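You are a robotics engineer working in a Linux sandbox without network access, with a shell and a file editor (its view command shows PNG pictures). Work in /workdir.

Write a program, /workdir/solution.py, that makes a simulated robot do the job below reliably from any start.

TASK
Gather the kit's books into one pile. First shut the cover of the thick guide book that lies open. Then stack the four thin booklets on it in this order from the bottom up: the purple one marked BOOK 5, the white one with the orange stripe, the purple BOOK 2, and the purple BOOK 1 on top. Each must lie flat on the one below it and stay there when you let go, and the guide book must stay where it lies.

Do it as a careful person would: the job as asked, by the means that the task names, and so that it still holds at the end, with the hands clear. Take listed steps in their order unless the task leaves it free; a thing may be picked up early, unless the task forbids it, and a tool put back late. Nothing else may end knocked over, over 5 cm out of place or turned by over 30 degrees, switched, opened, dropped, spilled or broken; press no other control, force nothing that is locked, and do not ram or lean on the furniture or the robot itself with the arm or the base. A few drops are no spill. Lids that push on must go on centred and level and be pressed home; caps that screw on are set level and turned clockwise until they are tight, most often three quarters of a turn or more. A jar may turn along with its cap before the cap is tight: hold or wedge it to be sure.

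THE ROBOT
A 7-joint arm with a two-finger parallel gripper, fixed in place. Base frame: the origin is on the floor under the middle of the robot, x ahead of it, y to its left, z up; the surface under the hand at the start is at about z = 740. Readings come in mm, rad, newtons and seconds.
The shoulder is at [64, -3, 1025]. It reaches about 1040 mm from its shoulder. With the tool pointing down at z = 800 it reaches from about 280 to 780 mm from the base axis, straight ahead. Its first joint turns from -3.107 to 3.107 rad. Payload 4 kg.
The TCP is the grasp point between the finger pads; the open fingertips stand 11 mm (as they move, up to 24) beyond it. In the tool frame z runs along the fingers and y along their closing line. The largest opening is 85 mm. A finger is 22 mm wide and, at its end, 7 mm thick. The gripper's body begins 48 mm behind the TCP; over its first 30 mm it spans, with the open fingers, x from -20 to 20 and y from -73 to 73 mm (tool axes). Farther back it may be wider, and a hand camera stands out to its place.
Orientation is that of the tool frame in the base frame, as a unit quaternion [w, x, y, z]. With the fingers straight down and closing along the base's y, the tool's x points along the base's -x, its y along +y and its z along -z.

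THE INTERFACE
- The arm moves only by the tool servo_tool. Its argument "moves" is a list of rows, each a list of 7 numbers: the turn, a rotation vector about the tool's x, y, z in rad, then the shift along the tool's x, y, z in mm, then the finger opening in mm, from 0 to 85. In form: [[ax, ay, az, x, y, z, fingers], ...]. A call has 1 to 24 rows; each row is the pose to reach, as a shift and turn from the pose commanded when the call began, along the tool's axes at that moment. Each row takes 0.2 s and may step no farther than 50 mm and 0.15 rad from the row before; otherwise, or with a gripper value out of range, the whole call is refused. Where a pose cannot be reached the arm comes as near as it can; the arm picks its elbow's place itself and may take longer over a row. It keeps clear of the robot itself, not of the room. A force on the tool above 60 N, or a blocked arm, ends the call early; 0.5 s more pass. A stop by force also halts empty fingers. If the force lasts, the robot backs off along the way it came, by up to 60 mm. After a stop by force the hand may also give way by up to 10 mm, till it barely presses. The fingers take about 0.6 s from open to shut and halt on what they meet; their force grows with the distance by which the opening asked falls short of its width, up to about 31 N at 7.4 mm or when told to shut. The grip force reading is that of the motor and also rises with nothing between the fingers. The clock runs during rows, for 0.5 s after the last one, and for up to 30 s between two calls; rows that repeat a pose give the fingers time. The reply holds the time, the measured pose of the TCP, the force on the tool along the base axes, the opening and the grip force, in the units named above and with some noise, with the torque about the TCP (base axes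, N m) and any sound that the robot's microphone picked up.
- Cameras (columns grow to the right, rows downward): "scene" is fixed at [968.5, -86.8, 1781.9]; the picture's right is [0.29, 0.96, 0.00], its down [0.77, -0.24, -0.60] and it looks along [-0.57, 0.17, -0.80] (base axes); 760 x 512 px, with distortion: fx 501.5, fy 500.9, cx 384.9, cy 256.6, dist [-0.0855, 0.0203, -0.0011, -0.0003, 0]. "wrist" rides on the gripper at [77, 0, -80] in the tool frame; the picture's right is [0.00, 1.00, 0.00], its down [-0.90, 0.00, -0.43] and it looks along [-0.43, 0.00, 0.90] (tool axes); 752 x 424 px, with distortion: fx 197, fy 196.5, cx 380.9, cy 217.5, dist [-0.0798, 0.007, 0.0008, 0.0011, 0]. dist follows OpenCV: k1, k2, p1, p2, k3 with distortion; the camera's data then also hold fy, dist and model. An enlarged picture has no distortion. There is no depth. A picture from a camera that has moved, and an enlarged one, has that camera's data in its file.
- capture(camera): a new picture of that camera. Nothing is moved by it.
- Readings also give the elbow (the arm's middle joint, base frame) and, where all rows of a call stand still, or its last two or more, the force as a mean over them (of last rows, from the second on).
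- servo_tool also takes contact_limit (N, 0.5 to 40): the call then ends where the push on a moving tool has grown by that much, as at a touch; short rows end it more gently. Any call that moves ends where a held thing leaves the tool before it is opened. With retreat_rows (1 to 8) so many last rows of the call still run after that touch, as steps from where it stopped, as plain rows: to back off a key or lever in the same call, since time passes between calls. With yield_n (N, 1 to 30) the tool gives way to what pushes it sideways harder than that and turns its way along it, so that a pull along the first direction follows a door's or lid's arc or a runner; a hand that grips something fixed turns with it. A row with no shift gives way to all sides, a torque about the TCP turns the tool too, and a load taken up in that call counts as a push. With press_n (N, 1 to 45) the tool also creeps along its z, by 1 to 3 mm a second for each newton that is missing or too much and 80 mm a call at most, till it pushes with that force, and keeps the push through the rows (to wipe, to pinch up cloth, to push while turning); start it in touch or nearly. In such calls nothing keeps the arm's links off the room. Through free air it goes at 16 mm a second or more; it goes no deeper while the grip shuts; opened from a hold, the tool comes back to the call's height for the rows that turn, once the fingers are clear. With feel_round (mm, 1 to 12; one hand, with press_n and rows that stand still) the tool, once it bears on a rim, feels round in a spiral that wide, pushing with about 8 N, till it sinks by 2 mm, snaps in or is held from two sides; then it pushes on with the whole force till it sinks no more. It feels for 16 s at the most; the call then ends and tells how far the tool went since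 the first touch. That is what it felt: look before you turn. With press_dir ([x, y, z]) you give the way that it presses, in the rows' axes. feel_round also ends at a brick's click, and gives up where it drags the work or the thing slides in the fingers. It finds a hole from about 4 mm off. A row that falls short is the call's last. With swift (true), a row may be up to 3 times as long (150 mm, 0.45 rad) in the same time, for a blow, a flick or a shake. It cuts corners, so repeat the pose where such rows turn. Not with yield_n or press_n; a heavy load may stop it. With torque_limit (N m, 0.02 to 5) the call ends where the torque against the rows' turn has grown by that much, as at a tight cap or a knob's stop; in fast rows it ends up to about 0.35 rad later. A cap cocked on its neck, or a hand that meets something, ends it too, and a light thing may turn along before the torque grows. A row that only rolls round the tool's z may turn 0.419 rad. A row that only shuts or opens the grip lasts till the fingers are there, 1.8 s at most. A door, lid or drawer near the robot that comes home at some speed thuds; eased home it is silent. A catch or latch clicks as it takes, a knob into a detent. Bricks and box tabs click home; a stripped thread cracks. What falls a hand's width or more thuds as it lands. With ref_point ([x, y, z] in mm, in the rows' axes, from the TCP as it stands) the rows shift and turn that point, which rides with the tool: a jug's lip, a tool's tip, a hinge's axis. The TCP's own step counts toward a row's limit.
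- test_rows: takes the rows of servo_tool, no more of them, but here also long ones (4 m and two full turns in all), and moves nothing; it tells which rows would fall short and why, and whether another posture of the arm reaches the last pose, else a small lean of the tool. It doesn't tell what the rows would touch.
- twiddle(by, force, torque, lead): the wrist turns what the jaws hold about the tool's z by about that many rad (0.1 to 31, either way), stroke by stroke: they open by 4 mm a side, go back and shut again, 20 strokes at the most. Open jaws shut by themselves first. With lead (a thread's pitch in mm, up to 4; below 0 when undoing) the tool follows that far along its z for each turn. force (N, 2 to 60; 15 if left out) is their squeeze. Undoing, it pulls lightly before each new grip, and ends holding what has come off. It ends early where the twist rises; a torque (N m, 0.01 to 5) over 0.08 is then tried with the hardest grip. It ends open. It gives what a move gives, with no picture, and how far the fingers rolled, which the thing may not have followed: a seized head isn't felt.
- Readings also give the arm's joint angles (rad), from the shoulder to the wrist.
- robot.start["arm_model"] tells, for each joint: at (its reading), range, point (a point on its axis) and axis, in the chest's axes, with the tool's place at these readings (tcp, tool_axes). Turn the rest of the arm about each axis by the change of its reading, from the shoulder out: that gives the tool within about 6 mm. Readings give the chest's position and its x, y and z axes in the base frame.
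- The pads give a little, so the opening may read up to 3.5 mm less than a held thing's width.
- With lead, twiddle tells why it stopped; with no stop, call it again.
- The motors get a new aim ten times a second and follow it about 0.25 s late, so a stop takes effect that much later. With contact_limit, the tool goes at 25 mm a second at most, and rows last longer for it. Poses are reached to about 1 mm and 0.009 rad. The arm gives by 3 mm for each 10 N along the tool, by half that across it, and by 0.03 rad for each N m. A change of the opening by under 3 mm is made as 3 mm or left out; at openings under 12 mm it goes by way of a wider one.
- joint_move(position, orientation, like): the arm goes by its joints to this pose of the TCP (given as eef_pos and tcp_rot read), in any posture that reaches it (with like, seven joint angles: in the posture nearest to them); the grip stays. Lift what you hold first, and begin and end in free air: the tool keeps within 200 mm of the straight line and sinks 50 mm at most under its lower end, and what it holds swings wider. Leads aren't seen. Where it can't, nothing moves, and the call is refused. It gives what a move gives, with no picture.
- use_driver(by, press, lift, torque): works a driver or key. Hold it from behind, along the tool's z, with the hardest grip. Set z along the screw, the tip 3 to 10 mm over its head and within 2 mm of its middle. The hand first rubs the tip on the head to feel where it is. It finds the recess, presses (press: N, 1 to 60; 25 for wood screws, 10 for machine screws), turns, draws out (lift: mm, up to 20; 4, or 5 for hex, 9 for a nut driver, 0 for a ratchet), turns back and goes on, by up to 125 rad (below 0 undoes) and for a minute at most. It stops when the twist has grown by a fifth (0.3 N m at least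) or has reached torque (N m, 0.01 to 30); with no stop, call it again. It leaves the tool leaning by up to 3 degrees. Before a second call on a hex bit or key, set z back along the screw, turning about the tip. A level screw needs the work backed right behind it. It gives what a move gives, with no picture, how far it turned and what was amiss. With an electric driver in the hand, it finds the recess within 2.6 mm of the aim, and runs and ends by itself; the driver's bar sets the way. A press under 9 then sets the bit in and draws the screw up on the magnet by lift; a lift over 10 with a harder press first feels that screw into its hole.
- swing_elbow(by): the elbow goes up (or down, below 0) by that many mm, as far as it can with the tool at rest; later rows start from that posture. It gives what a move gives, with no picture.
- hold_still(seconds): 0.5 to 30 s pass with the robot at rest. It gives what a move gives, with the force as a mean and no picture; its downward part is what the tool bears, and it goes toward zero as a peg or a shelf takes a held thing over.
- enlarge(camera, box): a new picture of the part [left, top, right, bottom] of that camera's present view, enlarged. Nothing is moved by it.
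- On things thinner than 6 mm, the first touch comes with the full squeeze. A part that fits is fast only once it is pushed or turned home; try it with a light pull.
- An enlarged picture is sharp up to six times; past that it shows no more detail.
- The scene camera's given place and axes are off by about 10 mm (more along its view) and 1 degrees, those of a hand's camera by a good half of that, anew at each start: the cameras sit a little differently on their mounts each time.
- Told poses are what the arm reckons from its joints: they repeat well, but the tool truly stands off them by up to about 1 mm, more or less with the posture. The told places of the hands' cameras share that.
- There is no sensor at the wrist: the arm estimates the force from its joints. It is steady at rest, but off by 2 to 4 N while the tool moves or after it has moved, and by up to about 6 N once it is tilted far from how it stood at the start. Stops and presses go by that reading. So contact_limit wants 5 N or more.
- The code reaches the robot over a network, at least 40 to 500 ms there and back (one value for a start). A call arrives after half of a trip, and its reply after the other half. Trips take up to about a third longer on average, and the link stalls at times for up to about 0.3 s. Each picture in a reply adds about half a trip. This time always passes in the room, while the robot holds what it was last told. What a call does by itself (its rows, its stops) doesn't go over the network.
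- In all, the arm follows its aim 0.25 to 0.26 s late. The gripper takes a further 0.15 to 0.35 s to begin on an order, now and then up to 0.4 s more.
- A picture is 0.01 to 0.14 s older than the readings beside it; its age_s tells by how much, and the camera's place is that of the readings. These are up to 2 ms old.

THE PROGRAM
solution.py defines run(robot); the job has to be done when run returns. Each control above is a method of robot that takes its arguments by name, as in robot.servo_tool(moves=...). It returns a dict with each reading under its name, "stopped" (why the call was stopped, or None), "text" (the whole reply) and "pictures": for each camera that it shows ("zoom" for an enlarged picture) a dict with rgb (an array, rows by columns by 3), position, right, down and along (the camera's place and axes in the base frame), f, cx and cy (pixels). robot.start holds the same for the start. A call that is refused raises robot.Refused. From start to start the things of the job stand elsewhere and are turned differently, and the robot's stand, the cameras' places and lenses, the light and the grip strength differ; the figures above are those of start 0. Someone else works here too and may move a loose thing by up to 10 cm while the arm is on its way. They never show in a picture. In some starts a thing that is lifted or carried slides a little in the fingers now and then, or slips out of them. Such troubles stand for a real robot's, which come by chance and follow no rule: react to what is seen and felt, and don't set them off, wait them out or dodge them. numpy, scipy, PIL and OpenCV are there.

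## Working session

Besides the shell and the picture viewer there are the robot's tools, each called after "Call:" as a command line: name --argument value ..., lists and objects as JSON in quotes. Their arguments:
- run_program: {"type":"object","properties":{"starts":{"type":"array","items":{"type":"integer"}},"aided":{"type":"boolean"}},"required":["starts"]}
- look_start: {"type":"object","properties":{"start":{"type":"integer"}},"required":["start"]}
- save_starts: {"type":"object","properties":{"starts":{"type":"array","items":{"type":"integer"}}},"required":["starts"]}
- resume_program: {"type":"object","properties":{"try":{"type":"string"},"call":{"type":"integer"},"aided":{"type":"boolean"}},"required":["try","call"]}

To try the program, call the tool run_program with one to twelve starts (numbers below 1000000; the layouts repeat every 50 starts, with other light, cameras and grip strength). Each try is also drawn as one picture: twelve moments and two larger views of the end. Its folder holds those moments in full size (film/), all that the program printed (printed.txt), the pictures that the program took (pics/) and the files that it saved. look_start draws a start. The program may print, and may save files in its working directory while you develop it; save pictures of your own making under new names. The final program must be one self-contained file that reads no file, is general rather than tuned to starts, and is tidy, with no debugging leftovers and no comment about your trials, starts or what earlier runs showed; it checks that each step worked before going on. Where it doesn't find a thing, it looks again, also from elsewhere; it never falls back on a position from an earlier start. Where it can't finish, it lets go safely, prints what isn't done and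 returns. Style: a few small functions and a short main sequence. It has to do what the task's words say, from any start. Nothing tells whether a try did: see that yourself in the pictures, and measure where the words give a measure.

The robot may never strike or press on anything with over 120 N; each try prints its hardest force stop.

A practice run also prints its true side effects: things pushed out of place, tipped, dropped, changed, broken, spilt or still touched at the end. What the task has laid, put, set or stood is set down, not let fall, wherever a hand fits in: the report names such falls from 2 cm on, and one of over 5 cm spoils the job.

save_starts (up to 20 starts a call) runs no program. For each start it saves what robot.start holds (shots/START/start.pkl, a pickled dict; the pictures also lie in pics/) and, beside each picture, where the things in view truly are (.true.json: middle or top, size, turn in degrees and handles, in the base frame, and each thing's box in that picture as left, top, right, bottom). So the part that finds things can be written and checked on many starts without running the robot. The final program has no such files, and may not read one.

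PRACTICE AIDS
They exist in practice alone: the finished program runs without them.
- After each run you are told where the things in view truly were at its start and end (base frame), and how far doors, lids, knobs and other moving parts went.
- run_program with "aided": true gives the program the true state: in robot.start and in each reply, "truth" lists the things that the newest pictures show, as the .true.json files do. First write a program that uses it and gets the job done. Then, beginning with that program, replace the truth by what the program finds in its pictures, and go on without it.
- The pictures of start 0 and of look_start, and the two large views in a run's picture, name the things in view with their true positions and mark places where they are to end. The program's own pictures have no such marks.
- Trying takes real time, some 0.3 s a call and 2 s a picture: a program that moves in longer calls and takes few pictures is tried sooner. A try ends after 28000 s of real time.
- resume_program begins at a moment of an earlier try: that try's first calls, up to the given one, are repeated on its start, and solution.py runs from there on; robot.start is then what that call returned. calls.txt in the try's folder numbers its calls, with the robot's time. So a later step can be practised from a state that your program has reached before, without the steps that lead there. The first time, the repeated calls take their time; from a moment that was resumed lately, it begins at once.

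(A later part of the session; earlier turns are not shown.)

```bash
cd /workdir && ls && wc -l final.py tail.py && cat final.py
```

```text
__pycache__
aided.py
base.py
data.py
final.py
jl.py
lib.py
manip.py
mont.py
my
offl.py
pics
runs
shots
solution.py
start0
steps.py
summ.py
t1.py
t10.py
t2.py
t3.py
t4.py
t5.py
t6.py
t7.py
t8.py
t9.py
tail.py
vision.py
zz.py
  802 final.py
   48 tail.py
  850 total
"""Shuts the open guide book and stacks the four booklets on it.

A booklet is too flat to be pinched off the table. So it is slid a little over the table's edge, tipped up on one
finger, gripped by its faces and laid on the pile. Each step is planned from a fresh picture of the hand's camera.
Lengths are in mm and angles in rad, in the robot's base frame.
"""
import itertools
from contextlib import suppress
from dataclasses import dataclass, replace

import cv2
import numpy as np
from scipy import ndimage, optimize
from scipy.spatial.transform import Rotation

UP = np.array([0.0, 0.0, 1.0])
TABLE = 740.0
BOOKLET = (250.0, 180.0, 6.0)
GUIDE = (297.0, 210.0, 24.0)
ORDER = ("BOOK 5", "white booklet", "BOOK 2", "BOOK 1")

# A cover is described by rectangles that stand out from their surroundings in a colour channel:
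# channel, weight, extent toward the title's end, extent to the left.
LIGHT, WARM, TEAL = 0, 1, 2
ORANGE = ((WARM, 2, 29, 40, -90, 90), (WARM, 2, -50.5, -44.5, 54, 90))
PURPLE = ((WARM, -1, -125, 125, -90, 90), (LIGHT, 1, 29, 40, -90, 90), *ORANGE,
          (LIGHT, 2, -52, -47.5, -24, 80), (LIGHT, 2, -47.5, 5, -24, -19.5))
WHITE = ((LIGHT, 1.5, -125, 125, -90, 90), (LIGHT, -1, 29, 40, -90, 90), *ORANGE)
OPEN = ((LIGHT, 1, -148.5, 148.5, -105, 105), (TEAL, 1, -150, 150, 105, 200))
SHUT = ((LIGHT, 1, -148.5, 148.5, -105, 92), (TEAL, 1, -148.5, 148.5, 92, 105))
DIGITS = {
    "BOOK 1": """..####... .#####... ######... #..###... ...###... ...###... ...###...
                 ...###... ...###... ...###... ...###... ######### #########""",
    "BOOK 2": """..#####.. .#######. ###..###. ###...### ......### .....###. ....###..
                 ...###... ..###.... .###..... ####..... ######### #########""",
    "BOOK 5": """.#######. ########. ###...... ###...... ###.##... ########. ####.###.
                 ......### ......### ......### ###..#### .#######. ..#####..""",
}
RIM = 7.0  # width of the dark band along the table's edge

SHOULDER = np.array([60.0, 0.0, 1025.0])
UPPER_ARM, FOREARM, HAND = 421.0, 314.5, 309.5
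POSTS = (((60.0, 0.0), 48.0), ((-45.0, 175.0), 28.0))  # the arm's foot and the mast: place, radius
MOST_SWING = np.radians(100)  # of the arm to the left, before it meets the mast
HAND_BALLS = np.array([[0, 0, -100, 50], [0, 0, -200, 45], [0, 0, -310, 58], [84, 0, -100, 22], [55, 0, -155, 40]])

PITCH = np.radians(30)  # slope of a finger that goes under an edge
TILT = np.radians(18)  # slope of a carried booklet
GAPE = 48.0  # opening of the fingers round an edge
BITE = 28.0  # length of finger under an edge
CREEP = 9.0  # how far a booklet slides from the hand while it is taken up and let down
OVERHANG = 45.0  # of a booklet over the table's edge, where it is taken
PRESS_DEPTH = 4.5  # how far the fingers are aimed into a booklet to slide it
TURN_RATE = np.radians(0.17)  # by which a booklet follows the fingers' turn, for each mm that it slides


class Stuck(Exception):
    """The job cannot go on."""


class Stopped(Exception):
    """A move ended early or fell short."""


# ---------------------------------------------------------------- geometry

def unit(v):
    return v / np.linalg.norm(v)


def heading(angle):
    return np.array([np.cos(angle), np.sin(angle), 0.0])


def spin(vector):
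    return cv2.Rodrigues(np.asarray(vector, float))[0]


def turn_between(a, b):
    return Rotation.from_matrix(a.T @ b).as_rotvec()


def wrap(angle, period=2 * np.pi):
    return (angle + period / 2) % period - period / 2


def axes(z, x):
    """Tool axes with the fingers along z and the camera toward x."""
    z = unit(z)
    x = unit(x - z * (z @ x))
    return np.column_stack([x, np.cross(z, x), z])


@dataclass
class Book:
    """A book lying flat: the middle of its top face, and the way its title end points."""
    name: str
    size: tuple
    pattern: tuple
    centre: np.ndarray
    yaw: float = 0.0

    def half(self, angle):
        """How far the outline reaches from the middle in this direction."""
        return (self.size[0] * abs(np.cos(angle - self.yaw)) + self.size[1] * abs(np.sin(angle - self.yaw))) / 2

    def shifted(self, by):
        return replace(self, centre=self.centre + by)

    def at_height(self, z):
        return self.shifted(UP * (z - self.centre[2]))

    def covers(self, points, margin=0.0):
        """Whether points lie over the outline, widened by the margin."""
        return np.all([abs((points - self.centre) @ heading(self.yaw + k * np.pi / 2)) < self.size[k] / 2 + margin
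                       for k in (0, 1)], 0)

    def gap(self, other):
        """Free distance between two outlines, below zero where they overlap."""
        normals = [book.yaw + k * np.pi / 2 for book in (self, other) for k in (0, 1)]
        return np.max([abs((self.centre - other.centre) @ heading(a)) - self.half(a) - other.half(a) for a in normals], 0)


def open_cover(guide):
    """The place that the guide's cover takes up while it lies open."""
    return guide.shifted(heading(guide.yaw + np.pi / 2) * GUIDE[1])


# ---------------------------------------------------------------- the arm

def posture(p, R):
    """Six joint angles that give this tool pose with the elbow straight up."""
    wrist = p - HAND * R[:, 2] - SHOULDER
    far = np.linalg.norm(wrist)
    bend = np.arccos(np.clip((far**2 - UPPER_ARM**2 - FOREARM**2) / (2 * UPPER_ARM * FOREARM), -1, 1))
    lean = np.arccos(wrist[2] / far) - np.arctan2(FOREARM * np.sin(bend), UPPER_ARM + FOREARM * np.cos(bend))
    swing = np.arctan2(wrist[1], wrist[0])
    forearm = Rotation.from_euler("ZY", [swing, lean + bend]).as_matrix()
    return np.array([swing, lean, bend, *Rotation.from_matrix(forearm.T @ R @ spin(np.pi * UP)).as_euler("ZYZ")])


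def tool_pose(q):
    """The inverse of posture()."""
    upper, forearm = Rotation.from_euler("ZY", [[q[0], q[1]], [q[0], q[1] + q[2]]]).as_matrix()
    R = forearm @ Rotation.from_euler("ZYZ", q[3:]).as_matrix() @ spin(np.pi * UP)
    return SHOULDER + UPPER_ARM * upper[:, 2] + FOREARM * forearm[:, 2] + HAND * R[:, 2], R


def clearance(poses, offsets=0.0):
    """The least room that these poses leave to the ends of the arm's reach and to the robot's own posts."""
    p, R = np.array([pose[0] for pose in poses]) + offsets, np.array([pose[1] for pose in poses])
    wrist = p - HAND * R[:, :, 2] - SHOULDER
    far = np.linalg.norm(wrist, axis=-1)
    balls = p[..., None, :2] + (HAND_BALLS[:, :3] @ R.transpose(0, 2, 1))[..., :2]
    posts = [(np.linalg.norm(balls - at, axis=-1) - HAND_BALLS[:, 3]).min(-1) - radius for at, radius in POSTS]
    past_mast = 200 * (MOST_SWING - np.arctan2(wrist[..., 1], wrist[..., 0]))
    return np.min([far - 250, 725 - far, past_mast, *posts], axis=(0, -1))


def fingertip(opening):
    """How far the fingertips stand beyond the TCP."""
    return 24 - 57 * (1 - np.sqrt(1 - ((opening / 2 - 5) / 57) ** 2))


def finger_under(point, R, top, opening, bite=BITE):
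    """The pose in which the lower finger bears a point, `bite` behind its tip; `top` is roughly the way to the other."""
    across = R[:, 1] * np.sign(R[:, 1] @ top)
    return point + R[:, 2] * (bite - fingertip(opening)) + across * opening / 2, R, opening


def moved(pose, by):
    return pose[0] + by, pose[1], pose[2]


class Arm:
    """Moves the tool through poses (position, axes, opening) in the base frame."""

    def __init__(self, robot):
        self.robot = robot
        self.opening = 85.0
        self.read(robot.start)

    def read(self, reply):
        self.reply = reply
        self.p = np.array(reply["eef_pos"], float)
        self.R = Rotation.from_quat(reply["tcp_rot"], scalar_first=True).as_matrix()
        return reply

    @property
    def pose(self):
        return self.p, self.R, self.opening

    def follow(self, poses, step=45.0, slack=8.0, **options):
        """Goes straight from pose to pose; raises Stopped where that fails."""
        rows = []
        for (p, R, w), (p1, R1, w1) in zip([self.pose, *poses], poses):
            turn = turn_between(R, R1)
            n = int(max(np.linalg.norm(p1 - p) / step, np.linalg.norm(turn) / 0.13)) + 1
            rows += [(p + (p1 - p) * t, R @ spin(turn * t), w + (w1 - w) * t) for t in np.arange(1, n + 1) / n]
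        for first in range(0, len(rows), 24):
            part = rows[first:first + 24]
            moves = [[*turn_between(self.R, R), *(self.R.T @ (p - self.p)), np.clip(w, 0, 85)] for p, R, w in part]
            try:
                reply = self.read(self.robot.servo_tool(moves=np.array(moves).tolist(), **options))
            except self.robot.Refused as refusal:
                raise Stopped(str(refusal)) from None
            self.opening = min(reply["width"], 85.0) if reply["stopped"] else part[-1][2]
            if reply["stopped"] or np.linalg.norm(self.p - part[-1][0]) > slack:
                raise Stopped(reply["stopped"] or "the arm fell short")

    def travel(self, pose):
        """Crosses free air by way of elbow-up postures, never lower than both ends."""
        begin, end = posture(self.p, self.R), posture(*pose[:2])
        roll = -self.reply["joint angles"][6]
        begin[5] = roll + wrap(begin[5] - roll)
        poses = []
        for t in np.linspace(0, 1, int(np.abs(end - begin).max() / 0.08) + 2)[1:]:
            p, R = tool_pose(begin + (end - begin) * t)
            p[2] = max(p[2], min(self.p[2], pose[0][2]))
            poses.append((p, R, pose[2]))
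        self.opening = pose[2]
        self.follow([*poses, pose], slack=15.0)

    def unfold(self, pose):
        """Goes to a pose in free air by the joints, into the elbow-up posture; tells whether that was possible."""
        swing, lean, bend, twist, tip, roll = posture(*pose[:2])
        try:
            self.read(self.robot.joint_move(position=pose[0].tolist(), like=[swing, lean, 0.0, bend, -twist, tip, -roll],
                                            orientation=Rotation.from_matrix(pose[1]).as_quat(scalar_first=True).tolist()))
        except self.robot.Refused:
            return False
        return True

    def touch_down(self, most):
        """Sinks until the tool meets something; tells whether it did."""
        try:
            self.follow([moved(self.pose, -UP * most)], step=4.0, contact_limit=6.0)
        except Stopped as stop:
            return "force" in str(stop)
        return False

    def withdraw(self, pose, step=25.0):
        """A move away from things; letting go of them may end a call, so it goes on."""
        for _ in range(3):
            try:
                return self.follow([pose], step=step)
            except Stopped:
                continue

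    def rise(self, by):
        self.withdraw(moved(self.pose, UP * by))

    def holds_booklet(self):
        return 3 < self.reply["width"] < 9


# ---------------------------------------------------------------- pictures

def project(picture, points):
    """The pixels of points; off the picture where they lie too far to the side of the camera."""
    local = (points - picture["position"]) @ np.column_stack([picture["right"], picture["down"], picture["along"]])
    seen = local[..., 2] > 0.35 * np.linalg.norm(local, axis=-1)
    x, y = (local[..., i] / np.where(seen, local[..., 2], np.inf) for i in (0, 1))
    k1, k2, p1, p2, k3 = picture.get("dist", np.zeros(5))
    r = x * x + y * y
    radial = 1 + r * (k1 + r * (k2 + r * k3))
    u = (x * radial + 2 * p1 * x * y + p2 * (r + 2 * x * x)) * picture["f"] + picture["cx"]
    v = (y * radial + 2 * p2 * x * y + p1 * (r + 2 * y * y)) * picture.get("fy", picture["f"]) + picture["cy"]
    return np.where(seen[..., None], np.stack([u, v], -1), -100.0)


def ticks(reach, scale):
    return np.arange(-int(reach / scale), int(reach / scale) + 1) * scale


def grid(centre, reach, scale, yaw=0.0):
    """Points on a level grid whose first axis runs along the yaw."""
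    along, across = (ticks(r, scale)[:, None] for r in reach)
    return centre + along[:, None] * heading(yaw) + across * heading(yaw + np.pi / 2)


def colours(picture, points):
    """Green (LIGHT), red against blue (WARM) and green against red (TEAL) at a grid of points; NaN where unseen."""
    r, g, b = np.log(picture["rgb"].astype(np.float32) + 10).transpose(2, 0, 1)
    pixels = project(picture, points).astype(np.float32)
    return cv2.remap(np.dstack([g, r - b, 3 * (g - r)]), pixels, None, cv2.INTER_LINEAR, borderValue=(np.nan,) * 3)


def slopes(view, scale):
    """The view's gradients along its two axes, levelled so that every clear edge counts about one."""
    blur = max(1.5 / scale, 0.8)
    gradient = np.array(np.gradient(ndimage.gaussian_filter(view, (blur, blur, 0)), axis=(0, 1)))
    return np.nan_to_num(gradient / np.sqrt((gradient**2).sum(0) + (0.06 / blur) ** 2))


def stencil(pattern, steps):
    """A pattern drawn on a square grid."""
    def cover(low, high):
        half = (steps[1] - steps[0]) / 2
        return np.clip((np.minimum(steps + half, high) - np.maximum(steps - half, low)) / (2 * half), 0, 1)

    drawn = np.zeros((len(steps), len(steps), 3), np.float32)
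    for channel, weight, u0, u1, v0, v1 in pattern:
        drawn[..., channel] += weight * np.outer(cover(u0, u1), cover(v0, v1))
    return drawn


def matches(picture, book, turns, reach, scale, count=1):
    """The best poses for the book among these turns and the shifts within reach, each after its score.

    The score is the share of the pattern's edges that the picture shows: the flux of its slopes into the rectangles.
    """
    steps = ticks(max(np.hypot(max(-u0, u1), max(-v0, v1)) for _, _, u0, u1, v0, v1 in book.pattern) + 2 * scale, scale)
    places = grid(book.centre, np.add(reach, steps[-1]), scale)
    channels = sorted({rectangle[0] for rectangle in book.pattern})
    along, across = slopes(colours(picture, places)[..., channels], scale)
    inflow = -np.gradient(along, axis=0) - np.gradient(across, axis=1)
    length = sum(abs(weight) * 2 * (u1 - u0 + v1 - v0) for _, weight, u0, u1, v0, v1 in book.pattern) / scale
    drawn, middle = stencil(book.pattern, steps)[..., channels], len(steps) // 2
    yaws = book.yaw + np.radians(turns)
    turned = [cv2.warpAffine(drawn, cv2.getRotationMatrix2D((middle, middle), np.degrees(yaw), 1), drawn.shape[:2])
              for yaw in yaws]
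    scores = np.array([cv2.matchTemplate(inflow, template, cv2.TM_CCORR) for template in turned]) / length
    places, best, found = places[middle:-middle, middle:-middle], scores.max(0), []
    for _ in range(count):
        i, j = np.unravel_index(best.argmax(), best.shape)
        found.append((best[i, j], replace(book, centre=places[i, j], yaw=wrap(yaws[scores[:, i, j].argmax()]))))
        best[np.linalg.norm(places - places[i, j], axis=-1) < 140] = 0
< truncated lines 364-523 >
...n book
        raise Stuck("cannot find " + last.name)

    def confirm(self, book):
        """A last look from close by; raises Stopped if the book seems to have been moved since it was found."""
        if np.linalg.norm(book.centre - self.doubted) < 8:
            return
        picture = self.picture()
        here = matches(picture, book, ticks(3, 3.0), (9, 9), 3.0)[0][0]
        elsewhere = matches(picture, book, ticks(42, 3.0), (120, 120), 3.0)[0][0]
        if elsewhere > here + 0.03:
            self.doubted = book.centre
            raise Stopped("it has been moved")


# ---------------------------------------------------------------- the guide's cover

def cover_swing(guide, radius, skew):
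    """Poses that hook the open cover by its nearer side edge, swing it over and slide out from under it."""
    shut = heading(guide.yaw - np.pi / 2)
    hinge = guide.at_height(TABLE + GUIDE[2]).centre - shut * GUIDE[1] / 2
    out = heading(guide.yaw) * np.sign(heading(guide.yaw) @ (SHOULDER - hinge))
    z = spin(UP * skew) @ -out * np.cos(PITCH) - UP * np.sin(PITCH)

    def bearing(degrees, opening):
        angle = np.radians(degrees)
        along = shut * np.cos(angle) + UP * np.sin(angle)
        top = (UP * np.cos(angle) - shut * np.sin(angle)) * np.sign(np.cos(angle))
        x = np.cross(top, z)
        return finger_under(hinge + out * GUIDE[0] / 2 + radius * along, axes(z, -x * np.sign(x @ along)), top, opening, 20.0)

    hooked = moved(bearing(175, 60), -UP * (7 + 6 * abs(np.tan(skew))))
    before = moved(hooked, -z * 45)
    last = np.degrees(np.arcsin(18 / radius))
    arc = [bearing(a, np.interp(abs(a - 90), [15, 70], [28, 60])) for a in [*range(175, 95, -5), *np.linspace(80, last, 16)]]
    free = moved(arc[-1], out * 38)
    return [moved(before, UP * 90), before, hooked], arc, [free, moved(free, UP * 100)]


def plan_cover(guide):
    """The swing with the most room, as far from the hinge and as square to the edge as that allows."""
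    def merit(choice):
        room = clearance(sum(cover_swing(guide, *choice), []))
        return min(room, 30) + choice[0] / 15 - 12 * abs(choice[1])
    return cover_swing(guide, *max(itertools.product((80, 110, 140, 170), np.radians(range(-40, 41, 10))), key=merit))


# ---------------------------------------------------------------- taking and laying a booklet

@dataclass
class Grip:
    """A hold on a booklet's edge: the edge's inward normal from the booklet's yaw, the place along it, the hand's slant."""
    side: float
    along: float
    slant: float

    def edge_point(self, book, tilt=0.0):
        """Where the finger bears the edge when the booklet is tipped up about the opposite edge."""
        normal = book.yaw + self.side
        depth, left = book.half(normal), heading(normal + np.pi / 2)
        pivot = book.centre - UP * BOOKLET[2] + heading(normal) * depth
        return pivot + left * self.along - spin(left * tilt) @ heading(normal) * 2 * depth

    def axes(self, book, share):
        """From a sloping finger under the flat booklet (share 0) to pads in the tipped booklet's plane (share 1)."""
        normal = book.yaw + self.side
        aim = normal + self.slant
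        flat = axes(heading(aim), heading(aim + np.copysign(np.pi / 2, self.slant)))
        sloping = spin(heading(aim + np.pi / 2) * PITCH) @ flat
        return sloping @ spin(turn_between(sloping, spin(heading(normal + np.pi / 2) * TILT) @ flat) * share)

    def bearing(self, book, share, opening=GAPE):
        """The open hand with the edge resting on its lower finger; at share 1 it has only to shut."""
        corner = 11 * abs(np.tan(self.slant)) * np.sin(PITCH) * (1 - share)
        tilt = (TILT - (GAPE - BOOKLET[2]) / (4 * book.half(book.yaw + self.side))) * share
        return finger_under(self.edge_point(book, tilt) - UP * corner, self.axes(book, share), UP, opening)

    def holding(self, book):
        return *self.bearing(book, 1)[:2], 0.0

    def approach(self, book):
        under = moved(self.bearing(book, 0, 85.0), -UP * 6)
        before = moved(under, -under[1][:, 2] * 60)
        return [moved(before, UP * 90), before, under]

    def carry(self, book, goal):
        """Up, and across at a little more than the pile's height."""
        poses = []
        for t in np.linspace(0, 1, 7):
            centre = book.centre + (goal.centre - book.centre) * t
            centre[2] = goal.centre[2] + 22
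            poses.append(self.holding(replace(book, centre=centre, yaw=book.yaw + (goal.yaw - book.yaw) * t)))
        return poses

    def release(self, goal):
        """Lowers the edge on the lower finger, and draws the finger out just above the pile."""
        low = moved(finger_under(self.edge_point(goal), self.axes(goal, 0), UP, GAPE), UP * (BITE * np.sin(PITCH) + 10))
        free = moved(low, -heading(goal.yaw + self.side) * (BITE + 12))
        return [self.bearing(goal, 1), low, free, moved(free, UP * 100)]


def slide_corners(shift):
    """A slide's start, bend and end: it goes toward the table's edge early, clear of the things farther in."""
    bend = np.clip(shift, [-np.inf, -60, 0], [np.inf, 60, 0])
    return np.stack([0 * shift, bend, shift], -2)


def possible_slides(book, grip, others, edge):
    """Shifts that bring the gripped edge over the table's edge and keep clear of the other books."""
    outward = edge - OVERHANG - grip.edge_point(book)[0]
    sideways = np.arange(-1000.0, 300.0, 10.0)
    shifts = np.column_stack([np.full_like(sideways, outward), sideways, 0 * sideways])
    if -7 < outward < 9:
        shifts[sideways == 0] = 0
    ends = book.centre + shifts
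    free = (ends[:, 0] > edge + 30) & (ends[:, 1] <= max(book.centre[1], 450)) & (ends[:, 1] > others[0].centre[1])
    corners = slide_corners(shifts)
    swept = book.shifted(np.linspace(corners[:, :-1], corners[:, 1:], 20))
    for other in others:
        free &= swept.gap(other).min((0, 2)) >= min(book.gap(other) - 1, 14)
    return shifts[free]


def plan_move(book, pile, others, edge, failed=()):
    """Chooses where to slide the booklet first, how to hold it, and how it is to lie on the pile."""
    side = wrap(-book.yaw) - wrap(-book.yaw, np.pi / 2)
    square = wrap(pile.yaw - book.yaw, np.pi / 2)
    plans = []
    for along in np.linspace(-1, 1, 5) * (book.half(book.yaw + side + np.pi / 2) - 34):
        shifts = possible_slides(book, Grip(side, along, 0), [pile, *others], edge)
        for slant, quarter in itertools.product(np.radians([-48, -35, -20, -5, 5, 20, 35, 48]), (-1, 0, 1)):
            grip = Grip(side, along, slant)
            yaw = book.yaw + square + quarter * np.pi / 2
            goal = replace(book, centre=pile.centre + UP * BOOKLET[2] - heading(yaw + side) * CREEP, yaw=yaw)
            poses = [*grip.approach(book), *grip.carry(book, goal), *grip.release(goal)]
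            share = np.r_[np.ones(3), np.linspace(1, 0, 7), np.zeros(4)]
            room = clearance(poses, shifts[:, None] * share[:, None])
            crosswise = abs(wrap(goal.yaw - pile.yaw, np.pi)) > 1
            way = np.abs(book.centre[1] + shifts[:, 1] - pile.centre[1])
            merit = np.minimum(room, 25) - 40 * crosswise - 12 * shifts.any(1) - abs(along) / 15 - 5 * abs(slant) - way / 60
            merit -= 15 * failed.count(slant)
            plans += [(merit[i], shifts[i], grip, goal) for i in np.flatnonzero(room > 0)]
    return max(plans, key=lambda plan: plan[0], default=(-np.inf, None, None, None))


# ---------------------------------------------------------------- the steps

def pressing(point, yaw):
    """The pose with the shut fingertips on this point, leaning outward only as far as the reach needs."""
    away = (point - SHOULDER) * [1, 1, 0]
    lean = np.arcsin(np.clip((np.linalg.norm(away) - 680) / (HAND + 24), 0, 0.7))
    R = spin(np.cross(unit(away), UP) * lean) @ axes(-UP, heading(yaw))
    return point - R[:, 2] * fingertip(0) + UP * 11 * np.sin(lean), R, 0.0


def drag(arm, eyes, book, corners, turn=0.0, pace=26.0):
    """Presses on the booklet and draws it through a list of shifts; while it slides it turns with the fingers."""
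    yaw = np.arctan2(book.centre[1], book.centre[0] - SHOULDER[0])
    path = []
    for begin, end in zip(corners, corners[1:]):
        path += list(np.linspace(begin, end, int(np.linalg.norm(end - begin) / pace) + 2)[1:])
    path = [corners[0], corners[0], 0.3 * path[0], *path]
    turns = np.r_[0, 0, np.linspace(0, turn, len(path) - 2)]
    arm.travel(pressing(book.centre + UP * 90, yaw))
    arm.follow([pressing(book.centre + UP * 12, yaw)])
    if not arm.touch_down(30):
        raise Stopped("nothing is under the fingers")
    eyes.confirm(book)
    depth = UP * (arm.p - pressing(book.centre, yaw)[0] - PRESS_DEPTH)
    poses = [moved(pressing(book.centre + by, yaw + angle), depth) for by, angle in zip(path, turns)]
    arm.follow(poses[:24], step=49.0, slack=25.0)
    arm.rise(90)


def nudge(arm, eyes, book, shift, turn, stroke):
    """Shifts a booklet gently and turns it, with as many strokes to and fro as the turn needs."""
    strokes = round((abs(turn) / TURN_RATE - np.linalg.norm(shift)) / np.linalg.norm(2 * stroke) + 0.3)
    drag(arm, eyes, book, [0 * shift, shift, *[shift + stroke, shift] * strokes], turn, pace=12.0)


def straighten(arm, eyes, book, edge):
    """Turns a booklet square to the table's edge, and brings it over the edge."""
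    turn = -wrap(book.yaw, np.pi / 2)
    outward = edge - OVERHANG + replace(book, yaw=book.yaw + turn).half(0) - book.centre[0]
    nudge(arm, eyes, book, heading(0) * outward, turn, heading(0) * 32)


def slide(arm, eyes, book, shift, others, run_up):
    """Slides a booklet; one that has caught on the table is drawn back first, to pass the place at speed."""
    corners = slide_corners(shift)
    back = -np.sign(shift[1]) * heading(np.pi / 2) * 45
    if run_up and abs(shift[1]) > 15 and all(book.shifted(back).gap(other) > 10 for other in others):
        corners[1] = back + shift * [1, 0, 0]
    drag(arm, eyes, book, corners)


def take(arm, eyes, book, grip):
    """Puts a finger under the overhanging edge, tips the booklet up and shuts the fingers on it."""
    hover, before, under = grip.approach(book)
    arm.travel(hover)
    arm.follow([before])
    eyes.confirm(book)
    try:
        arm.follow([under], step=12.0)
        arm.follow([grip.bearing(book, t, np.interp(t, [0.3, 1], [85, GAPE])) for t in np.linspace(0, 1, 11)], step=12.0)
        arm.follow([grip.holding(book)] * 3)
        if not arm.holds_booklet():
            raise Stopped("the fingers have missed it")
    except Stopped:
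        arm.withdraw((arm.p, arm.R, max(arm.opening, GAPE)))
        arm.withdraw(moved(arm.pose, -arm.R[:, 2] * 55), step=8.0)
        raise


def lay(arm, grip, goal):
    """Stands the low edge down, lowers the held edge and draws the finger out."""
    opened, low, free, above = grip.release(goal)
    with suppress(Stopped):
        arm.follow([grip.holding(goal)], step=6.0)
    if not arm.holds_booklet():
        raise Stopped("it has slipped out")
    with suppress(Stopped):
        arm.follow([(*opened[:2], opening) for opening in (12, 20, 28, 36, 42, GAPE, GAPE)])
    arm.withdraw(low, step=8.0)
    arm.withdraw(free, step=6.0)
    arm.withdraw(above)


def lift_over(arm, eyes, book, grip, goal):
    """Carries the booklet to its goal; if the way is barred, it is laid back."""
    take(arm, eyes, book, grip)
    way = grip.carry(book, goal)
    try:
        arm.follow(way, step=30.0)
    except Stopped:
        if arm.holds_booklet():
            arm.withdraw(way[0])
            lay(arm, grip, book)
        raise
    lay(arm, grip, goal)


def shut_guide(arm, eyes, guide):
    """Swings the cover over until the guide is seen to be shut; returns the shut guide."""
    for _ in range(5):
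        guide = eyes.find(replace(guide, pattern=OPEN), replace(guide, pattern=SHUT))
        if guide.pattern is SHUT and not cover_lies_out(eyes.picture(), guide):
            return guide.at_height(TABLE + GUIDE[2])
        (hover, before, hooked), arc, (free, above) = plan_cover(guide)
        try:
            arm.travel(hover)
            eyes.confirm(guide)
            arm.follow([before])
            arm.follow([hooked], step=12.0)
            arm.follow(arc, step=25.0)
            arm.follow([free], step=5.0)
            arm.follow([above])
        except Stopped as stop:
            print(f"cover: {stop}")
            arm.withdraw(moved(arm.pose, -arm.R[:, 2] * 40), step=8.0)
            arm.rise(90)
    raise Stuck("the cover does not shut")


def stack(arm, eyes, book, pile, others, edge):
    """Brings one booklet onto the pile; it looks after every step, and goes on from what it sees."""
    failed, slid, tolerance = [], False, 14.0
    for _ in range(24):
        book = eyes.find(*[book.at_height(z + BOOKLET[2]) for z in (TABLE, pile.centre[2])])
        off, askew = (pile.centre - book.centre) * [1, 1, 0], wrap(pile.yaw - book.yaw, np.pi / 2)
        try:
            if pile.covers(book.centre, -20):
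                if np.linalg.norm(off) < tolerance and abs(askew) < tolerance / 80:
                    return
                tolerance += 2
                nudge(arm, eyes, book, off, askew, heading(pile.yaw) * 24)
                continue
            if book.gap(pile) < -12:
                drag(arm, eyes, book, np.outer([0, 25 - book.gap(pile)], heading(np.pi / 2)), pace=12.0)
                continue
            merit, shift, grip, goal = plan_move(book, pile, others, edge, failed)
            if merit < -5 and abs(wrap(book.yaw, np.pi / 2)) > np.radians(4):
                straighten(arm, eyes, book, edge)
            elif grip is None:
                raise Stuck(f"no way to take {book.name}")
            elif shift.any():
                slide(arm, eyes, book, shift, [pile, *others], run_up=slid)
                book, slid = book.shifted(shift), True
            else:
                failed.append(grip.slant)
                lift_over(arm, eyes, book, grip, goal)
                book = goal
        except Stopped as stop:
            print(f"{book.name}: {stop}")
            arm.rise(90)
    raise Stuck(f"{book.name} does not come to lie on the pile")


def run(robot):
    arm = Arm(robot)
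    eyes = Eyes(arm)
    to_do = ["shut the guide", *[f"stack {name}" for name in ORDER]]
    try:
        arm.unfold(viewpoint(np.array([600, 0, TABLE]), 440))
        eyes.calibrate()
        guide, booklets, edge = eyes.survey()
        pile = shut_guide(arm, eyes, guide)
        to_do.pop(0)
        while booklets:
            stack(arm, eyes, booklets.pop(0), pile, booklets, edge)
            pile = pile.shifted(UP * BOOKLET[2])
            to_do.pop(0)
        print("The guide is shut and the four booklets are stacked on it.")
    except Stuck as reason:
        print(f"Stopped: {reason}. Not done: {', '.join(to_do)}.")
```

```bash
cd /workdir && cat tail.py jl.py offl.py; ls runs | tail -40
```

```text
# ---- development log
import pickle as _pk, time as _tm
_LOG=[]; _Z=[]; _OUT=[]
def _say(s): _OUT.append(s)
def _wrapf(name,fmt):
    f=globals()[name]
    def g(*a,**k):
        _say(fmt(*a,**k)); return f(*a,**k)
    globals()[name]=g
_d=np.degrees
_wrapf('slide',lambda arm,eyes,book,shift,others,run_up:'slide%s %.0f %.0f'%('R'*run_up,*shift[:2]))
_wrapf('nudge',lambda arm,eyes,book,shift,turn,stroke:'NUDGE %.0f %.0f %.0f'%(*shift[:2],_d(turn)))
_wrapf('lift_over',lambda arm,eyes,book,g,goal:'lift a%.0f s%.0f t%.0f'%(g.along,_d(g.slant),_d(goal.yaw-book.yaw)))
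_wrapf('stack',lambda arm,eyes,book,*a:'\n'+book.name[-1]+':')
_find=Eyes.find
def _f(s,*G):
    n=len(_LOG); b=_find(s,*G); g=G[0]
    _say('[%.0f %.0f %.0f%s%s]'%(*(b.centre-g.centre)[:2],_d(wrap(b.yaw-g.yaw)),'^'*int(b.centre[2]>765),'+'*(len(_LOG)-n-1))); _LOG[-1]['found']=dict(vars(b)); return b
Eyes.find=_f
_pic=Eyes.picture
def _p(s):
    p=_pic(s); _LOG.append(dict(pic=p,t=s.arm.reply['time'],w=s.arm.reply['width'])); return p
Eyes.picture=_p
_rt=read_title
def read_title(picture,book):
    r=_rt(picture,book); _Z.append((colours(picture, grid(digit_place(book), (16, 13), 0.48, book.yaw))[..., LIGHT],r,book.name))
    if r is None: _say('?')
    return r
_sv=Eyes.survey
def _s(s):
    r=_sv(s); _say('n%d edge %.1f err%s'%(len(_LOG),r[2],np.round(s.error[3:]).astype(int))); return r
Eyes.survey=_s
_J=[]
_rd=Arm.read
def _r(s,reply):
    import sys
    f=sys._getframe(1); n=[]
    while f and len(n)<3: n.append(f.f_code.co_name); f=f.f_back
    r=_rd(s,reply); _J.append(('<'.join(n[1:]),reply['time'],s.p,s.R,reply['joint angles'],reply['elbow'],reply['stopped'] if 'stopped' in reply else None,reply['width'],reply['wrist_force'])); return r
Arm.read=_r
_run=run; _print=print
def print(s): _say('<'+s[:110]+'>')
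def run(robot):
    try: _run(robot)
    finally:
        _print(' '.join(_OUT),'t%.0f'%_LOG[-1]['t'],'elbow %.0f j3 %.1f'%(min(j[5][2] for j in _J[1:]),max(abs(j[4][2]) for j in _J[1:]))); _pk.dump((_LOG,_Z),open('log.pkl','wb')); _pk.dump(_J,open('joints.pkl','wb'))
import pickle,sys,numpy as np
from final import *
np.set_printoptions(suppress=True,linewidth=200)
J=pickle.load(open(f'runs/{sys.argv[1]}/joints.pkl','rb'))
lim=float(sys.argv[2]); n=0
for i,j in enumerate(J):
    if any(abs(k[4][2])>lim for k in J[i:i+2]):
        print(i,j[0][:22].ljust(22),np.round(j[2]).astype(int),np.round(j[4],1),'ideal',np.round(posture(j[2],j[3]),1),np.round(j[5]).astype(int)); n+=1
        if n>=int(sys.argv[3]): break
import time,sys
from manip import *
import lib
def world(T):
    g=[t for t in T if t['name']=='assembly guide book'][0]; cov=[t for t in T if t['name']=='guide book cover'][0]
    u=np.array(g['centre'])-cov['pivot']
    guide=Book('guide',GUIDE,np.array([*g['centre'][:2],764.]),np.radians(g['yaw'])+np.pi/2)
    B=sorted([t for t in T if t['name']=='plan booklet'],key=lambda t:t['centre'][1])
    books=[Book(n,BOOKLET,np.array([*t['centre'][:2],746.]),np.radians(t['yaw'])-np.pi/2) for n,t in zip(ORDER,B)]
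    xs=[b.centre[0] for b in books if b.centre[0] in (390,440,490) and abs(wrap(b.yaw-np.pi))<1e-3]
    return guide,books,xs[-1]-110
if __name__=='__main__':
  for s in range(40):
    guide,books,edge=world(lib.truth(s))
    t0=time.time()
    def merit(choice):
        room = clearance(sum(cover_swing(guide, *choice), []))
        return min(room, 30) + choice[0] / 15 - 12 * abs(choice[1])
    ch=max(itertools.product((80, 110, 140, 170), np.radians(range(-40, 41, 10))), key=merit)
    o=f'{s} e{edge:.0f} cov r{ch[0]} sk{np.degrees(ch[1]):.0f} m{clearance(sum(cover_swing(guide,*ch),[])):.0f} |'
    pile=guide
    for i,b in enumerate(books):
        try:
            m,sh,g,goal=plan_move(b,pile,books[i+1:],edge)
            if m<-5 and abs(wrap(b.yaw,np.pi/2))>.07: o+=' STR(%.0f)'%m; b=replace(b,yaw=b.yaw-wrap(b.yaw,np.pi/2)); m,sh,g,goal=plan_move(b,pile,books[i+1:],edge)
            if sh is None: raise Stuck
            th=b.shifted(sh)
            room = clearance([*g.approach(th), *g.carry(th, goal), *g.release(goal)])
            o+=f" y{th.centre[1]:.0f}({sh[1]:.0f}) s{g.along:.0f} g{np.degrees(g.slant):.0f} t{np.degrees(goal.yaw-b.yaw):.0f}{'X' if abs(wrap(goal.yaw - pile.yaw, np.pi)) > 1 else ''} m{room:.0f} M{m:.0f} |"
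        except Stuck: o+=' NONE |'
        pile=pile.shifted(UP*6)
    print(o,'%.0fs'%(time.time()-t0),flush=True)
022_start0
022_start1
022_start17
022_start2
022_start3
022_start30
023_start3
024_start3
025_start4
025_start6
025_start7
026_start4
026_start6
026_start7
027_start10
027_start11
027_start12
027_start13
027_start14
027_start15
027_start16
027_start18
027_start6
027_start8
028_start19
028_start20
028_start21
028_start22
028_start23
028_start24
028_start25
028_start26
028_start28
028_start29
028_start31
028_start32
029_start29
030_start29
030_start33
030_start34
```

```bash
cd /workdir && sed -n 360,530p final.py
```

```text
        digit = np.kron([[mark == "#" for mark in row] for row in rows.split()], np.ones((2, 2), np.float32))
        likeness.append((cv2.matchTemplate(view, strokes(np.pad(digit, 3), 1.5), cv2.TM_CCOEFF_NORMED).max(), name))
    (best, name), (second, _) = sorted(likeness, reverse=True)[:2]
    return name if best > 0.65 and best > second + 0.18 else None


def looks_white(picture, book):
    """Whether an orange stripe crosses a white ground where the booklet has its stripe."""
    rows = colours(picture, grid(book.centre + heading(book.yaw) * 34.5, (20, 70), 5.0, book.yaw))
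    stripe, ground = np.nanmedian(rows[len(rows) // 2], 0), np.nanmedian(rows[[0, -1]], (0, 1))
    return stripe[WARM] > ground[WARM] + 0.2 and ground[LIGHT] > stripe[LIGHT] - 0.15


def cover_lies_out(picture, guide):
    """Whether the blue-grey inside of the guide's cover shows beside its hinge."""
    top, beside = [colours(picture, grid(book.centre, (120, 60), 5.0, guide.yaw)) for book in (guide, open_cover(guide))]
    return np.nanmedian(beside[..., TEAL]) > np.nanmedian(top[..., TEAL]) + 0.18


def corrected(picture, error):
    """The picture with its camera turned and shifted on its mount, in the tool's axes."""
    tool = picture["tool"]
    turn = tool @ spin(error[:3]) @ tool.T
    return {**picture, "position": picture["position"] + tool @ error[3:],
            **{axis: turn @ picture[axis] for axis in ("right", "down", "along")}}


def relocated(picture, place, error):
    """Where a point seen in this picture lies at its height, given the camera's error on its mount."""
    true = corrected(picture, error)
    ray = sum(true[axis] * (picture[axis] @ (place - picture["position"])) for axis in ("right", "down", "along"))
    return true["position"] + ray * (place[2] - true["position"][2]) / ray[2]


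def mount_error(sightings):
    """The camera's error on its mount that best brings together the sightings of one book in different pictures."""
    spread = np.array([0.01, 0.01, 0.01, 6.0, 6.0, 10.0])
    pairs = [(i, j) for i, j in itertools.combinations(range(len(sightings)), 2)
             if np.linalg.norm(sightings[i][1].centre - sightings[j][1].centre) < 60]

    def misfit(error):
        places = [relocated(picture, book.centre, error * spread)[:2] for picture, book in sightings]
        return np.concatenate([error, *[(places[i] - places[j]) / 2.5 for i, j in pairs]])

    return optimize.least_squares(misfit, np.zeros(6), loss="soft_l1").x * spread


def table_edge(pictures, guide, booklets):
    """The x at which the dark floor gives way to the table, beside the books."""
    points = grid(np.array([np.mean([book.centre[0] for book in booklets]) - 100, 0, TABLE]), (90, 1000), 1.5)
    bare = ~np.any([book.covers(points, 20) for book in (guide, open_cover(guide), *booklets)], 0)
    views = [colours(picture, points) for picture in pictures]
    steps = sum(np.nansum(slopes(view, 1.5)[0, ..., LIGHT] * np.exp(view[..., LIGHT]) * bare, 1) for view in views)
    return points[ndimage.gaussian_filter(steps, 3).argmax(), 0, 0] - RIM


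def viewpoint(point, height, roll=0.0):
    """A pose from which the hand's camera looks down on a point, past the open fingers."""
    away = (point - SHOULDER) * [1, 1, 0]
    camera = SHOULDER * [1, 1, 0] + unit(away) * np.clip(np.linalg.norm(away), 340, 690) + UP * (TABLE + height)
    R = axes(point - camera, spin(UP * roll) @ away) @ spin([0, np.radians(10), 0])
    return camera - R @ [77, 0, -80], R, 85.0


class Eyes:
    """Finds the books with the hand's camera."""

    def __init__(self, arm):
        self.arm = arm
        self.error = np.zeros(6)
        self.doubted = np.zeros(3)

    def picture(self):
        return corrected({**self.arm.robot.capture(camera="wrist")["pictures"]["wrist"], "tool": self.arm.R}, self.error)

    def view_from(self, pose):
        try:
            self.arm.travel(pose)
        except Stopped:
            self.arm.rise(150)
            self.arm.unfold(pose)
        return self.picture()

    def name_of(self, picture, book):
        """Which book a match is, if any; the title of a purple one is read in an enlarged part of the present view."""
        if book.pattern is not PURPLE:
            return book.name if book.size == GUIDE or looks_white(picture, book) else None
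        size = np.array(picture["rgb"].shape[1::-1])
        corner = np.clip(project(picture, digit_place(book)) - size / 12, 0, size - size // 6 - 1).astype(int)
        zoom = self.arm.robot.enlarge(camera="wrist", box=np.r_[corner, corner + size // 6].tolist())["pictures"]["zoom"]
        return read_title(corrected({**zoom, "tool": self.arm.R}, self.error), book)

    def overview(self, y, roll):
        return self.view_from(viewpoint(np.array([430, y, TABLE]), 440, roll))

    def calibrate(self):
        """Finds how the camera sits on its mount, by looking at the booklets from several sides."""
        pictures = [self.overview(y, roll) for y, roll in ((520, -0.6), (250, -1.4), (-100, 0), (200, 1.2))]
        for least in (0.42, 0.56):
            self.error += mount_error([(picture, book) for picture in [corrected(p, self.error) for p in pictures]
                                       for _, book in books_in(picture, least) if book.size == BOOKLET])

    def survey(self):
        """Looks along the table until all books are seen; returns the guide, the booklets and the table's edge."""
        pictures, best = [], {}
        for y, roll in ((450, -0.6), (100, 0), (-350, 0.3), (650, 0), (280, 0), (-120, 0), (-550, 0.6)):
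            pictures.append(self.overview(y, roll))
            for score, book in books_in(pictures[-1], 0.5):
                same = [known.name for _, known in best.values() if np.linalg.norm(known.centre - book.centre) < 15]
                name = same[0] if same else self.name_of(pictures[-1], book)
                if name and score > best.get(name, [0])[0]:
                    best[name] = score, replace(book, name=name)
            missing = [name for name in ("guide", *ORDER) if name not in best]
            if len(pictures) >= 3 and not missing:
                guide, *booklets = [best[name][1] for name in ("guide", *ORDER)]
                return guide, booklets, table_edge(pictures, guide, booklets)
        raise Stuck("cannot find " + ", ".join(missing))

    def find(self, *guesses):
        """Looks for a book, from above its last place and then from elsewhere; the guesses differ in look or height."""
        last = guesses[0]
        least = 0.5 if last.size == GUIDE else 0.35
        for offset in (0, 170, -140, 380, -350, 600, 60):
            middle = last.centre + [0, offset, 0]
            picture = self.view_from(viewpoint(middle, 340))
            seen = [found for guess in guesses for found in search(picture, guess.shifted([0, offset, 0]), (160, 320), least)]
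            for _, book in sorted(seen, key=lambda found: np.linalg.norm(found[1].centre[:2] - last.centre[:2]) / 1500 - found[0]):
                if self.name_of(picture, book) == last.name:
                    return book
        raise Stuck("cannot find " + last.name)

    def confirm(self, book):
        """A last look from close by; raises Stopped if the book seems to have been moved since it was found."""
        if np.linalg.norm(book.centre - self.doubted) < 8:
            return
        picture = self.picture()
        here = matches(picture, book, ticks(3, 3.0), (9, 9), 3.0)[0][0]
        elsewhere = matches(picture, book, ticks(42, 3.0), (120, 120), 3.0)[0][0]
        if elsewhere > here + 0.03:
            self.doubted = book.centre
            raise Stopped("it has been moved")


# ---------------------------------------------------------------- the guide's cover

def cover_swing(guide, radius, skew):
    """Poses that hook the open cover by its nearer side edge, swing it over and slide out from under it."""
    shut = heading(guide.yaw - np.pi / 2)
    hinge = guide.at_height(TABLE + GUIDE[2]).centre - shut * GUIDE[1] / 2
    out = heading(guide.yaw) * np.sign(heading(guide.yaw) @ (SHOULDER - hinge))
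    z = spin(UP * skew) @ -out * np.cos(PITCH) - UP * np.sin(PITCH)

    def bearing(degrees, opening):
        angle = np.radians(degrees)
        along = shut * np.cos(angle) + UP * np.sin(angle)
        top = (UP * np.cos(angle) - shut * np.sin(angle)) * np.sign(np.cos(angle))
        x = np.cross(top, z)
        return finger_under(hinge + out * GUIDE[0] / 2 + radius * along, axes(z, -x * np.sign(x @ along)), top, opening, 20.0)

    hooked = moved(bearing(175, 60), -UP * (7 + 6 * abs(np.tan(skew))))
    before = moved(hooked, -z * 45)
    last = np.degrees(np.arcsin(18 / radius))
    arc = [bearing(a, np.interp(abs(a - 90), [15, 70], [28, 60])) for a in [*range(175, 95, -5), *np.linspace(80, last, 16)]]
    free = moved(arc[-1], out * 38)
    return [moved(before, UP * 90), before, hooked], arc, [free, moved(free, UP * 100)]


def plan_cover(guide):
    """The swing with the most room, as far from the hinge and as square to the edge as that allows."""
    def merit(choice):
        room = clearance(sum(cover_swing(guide, *choice), []))
```

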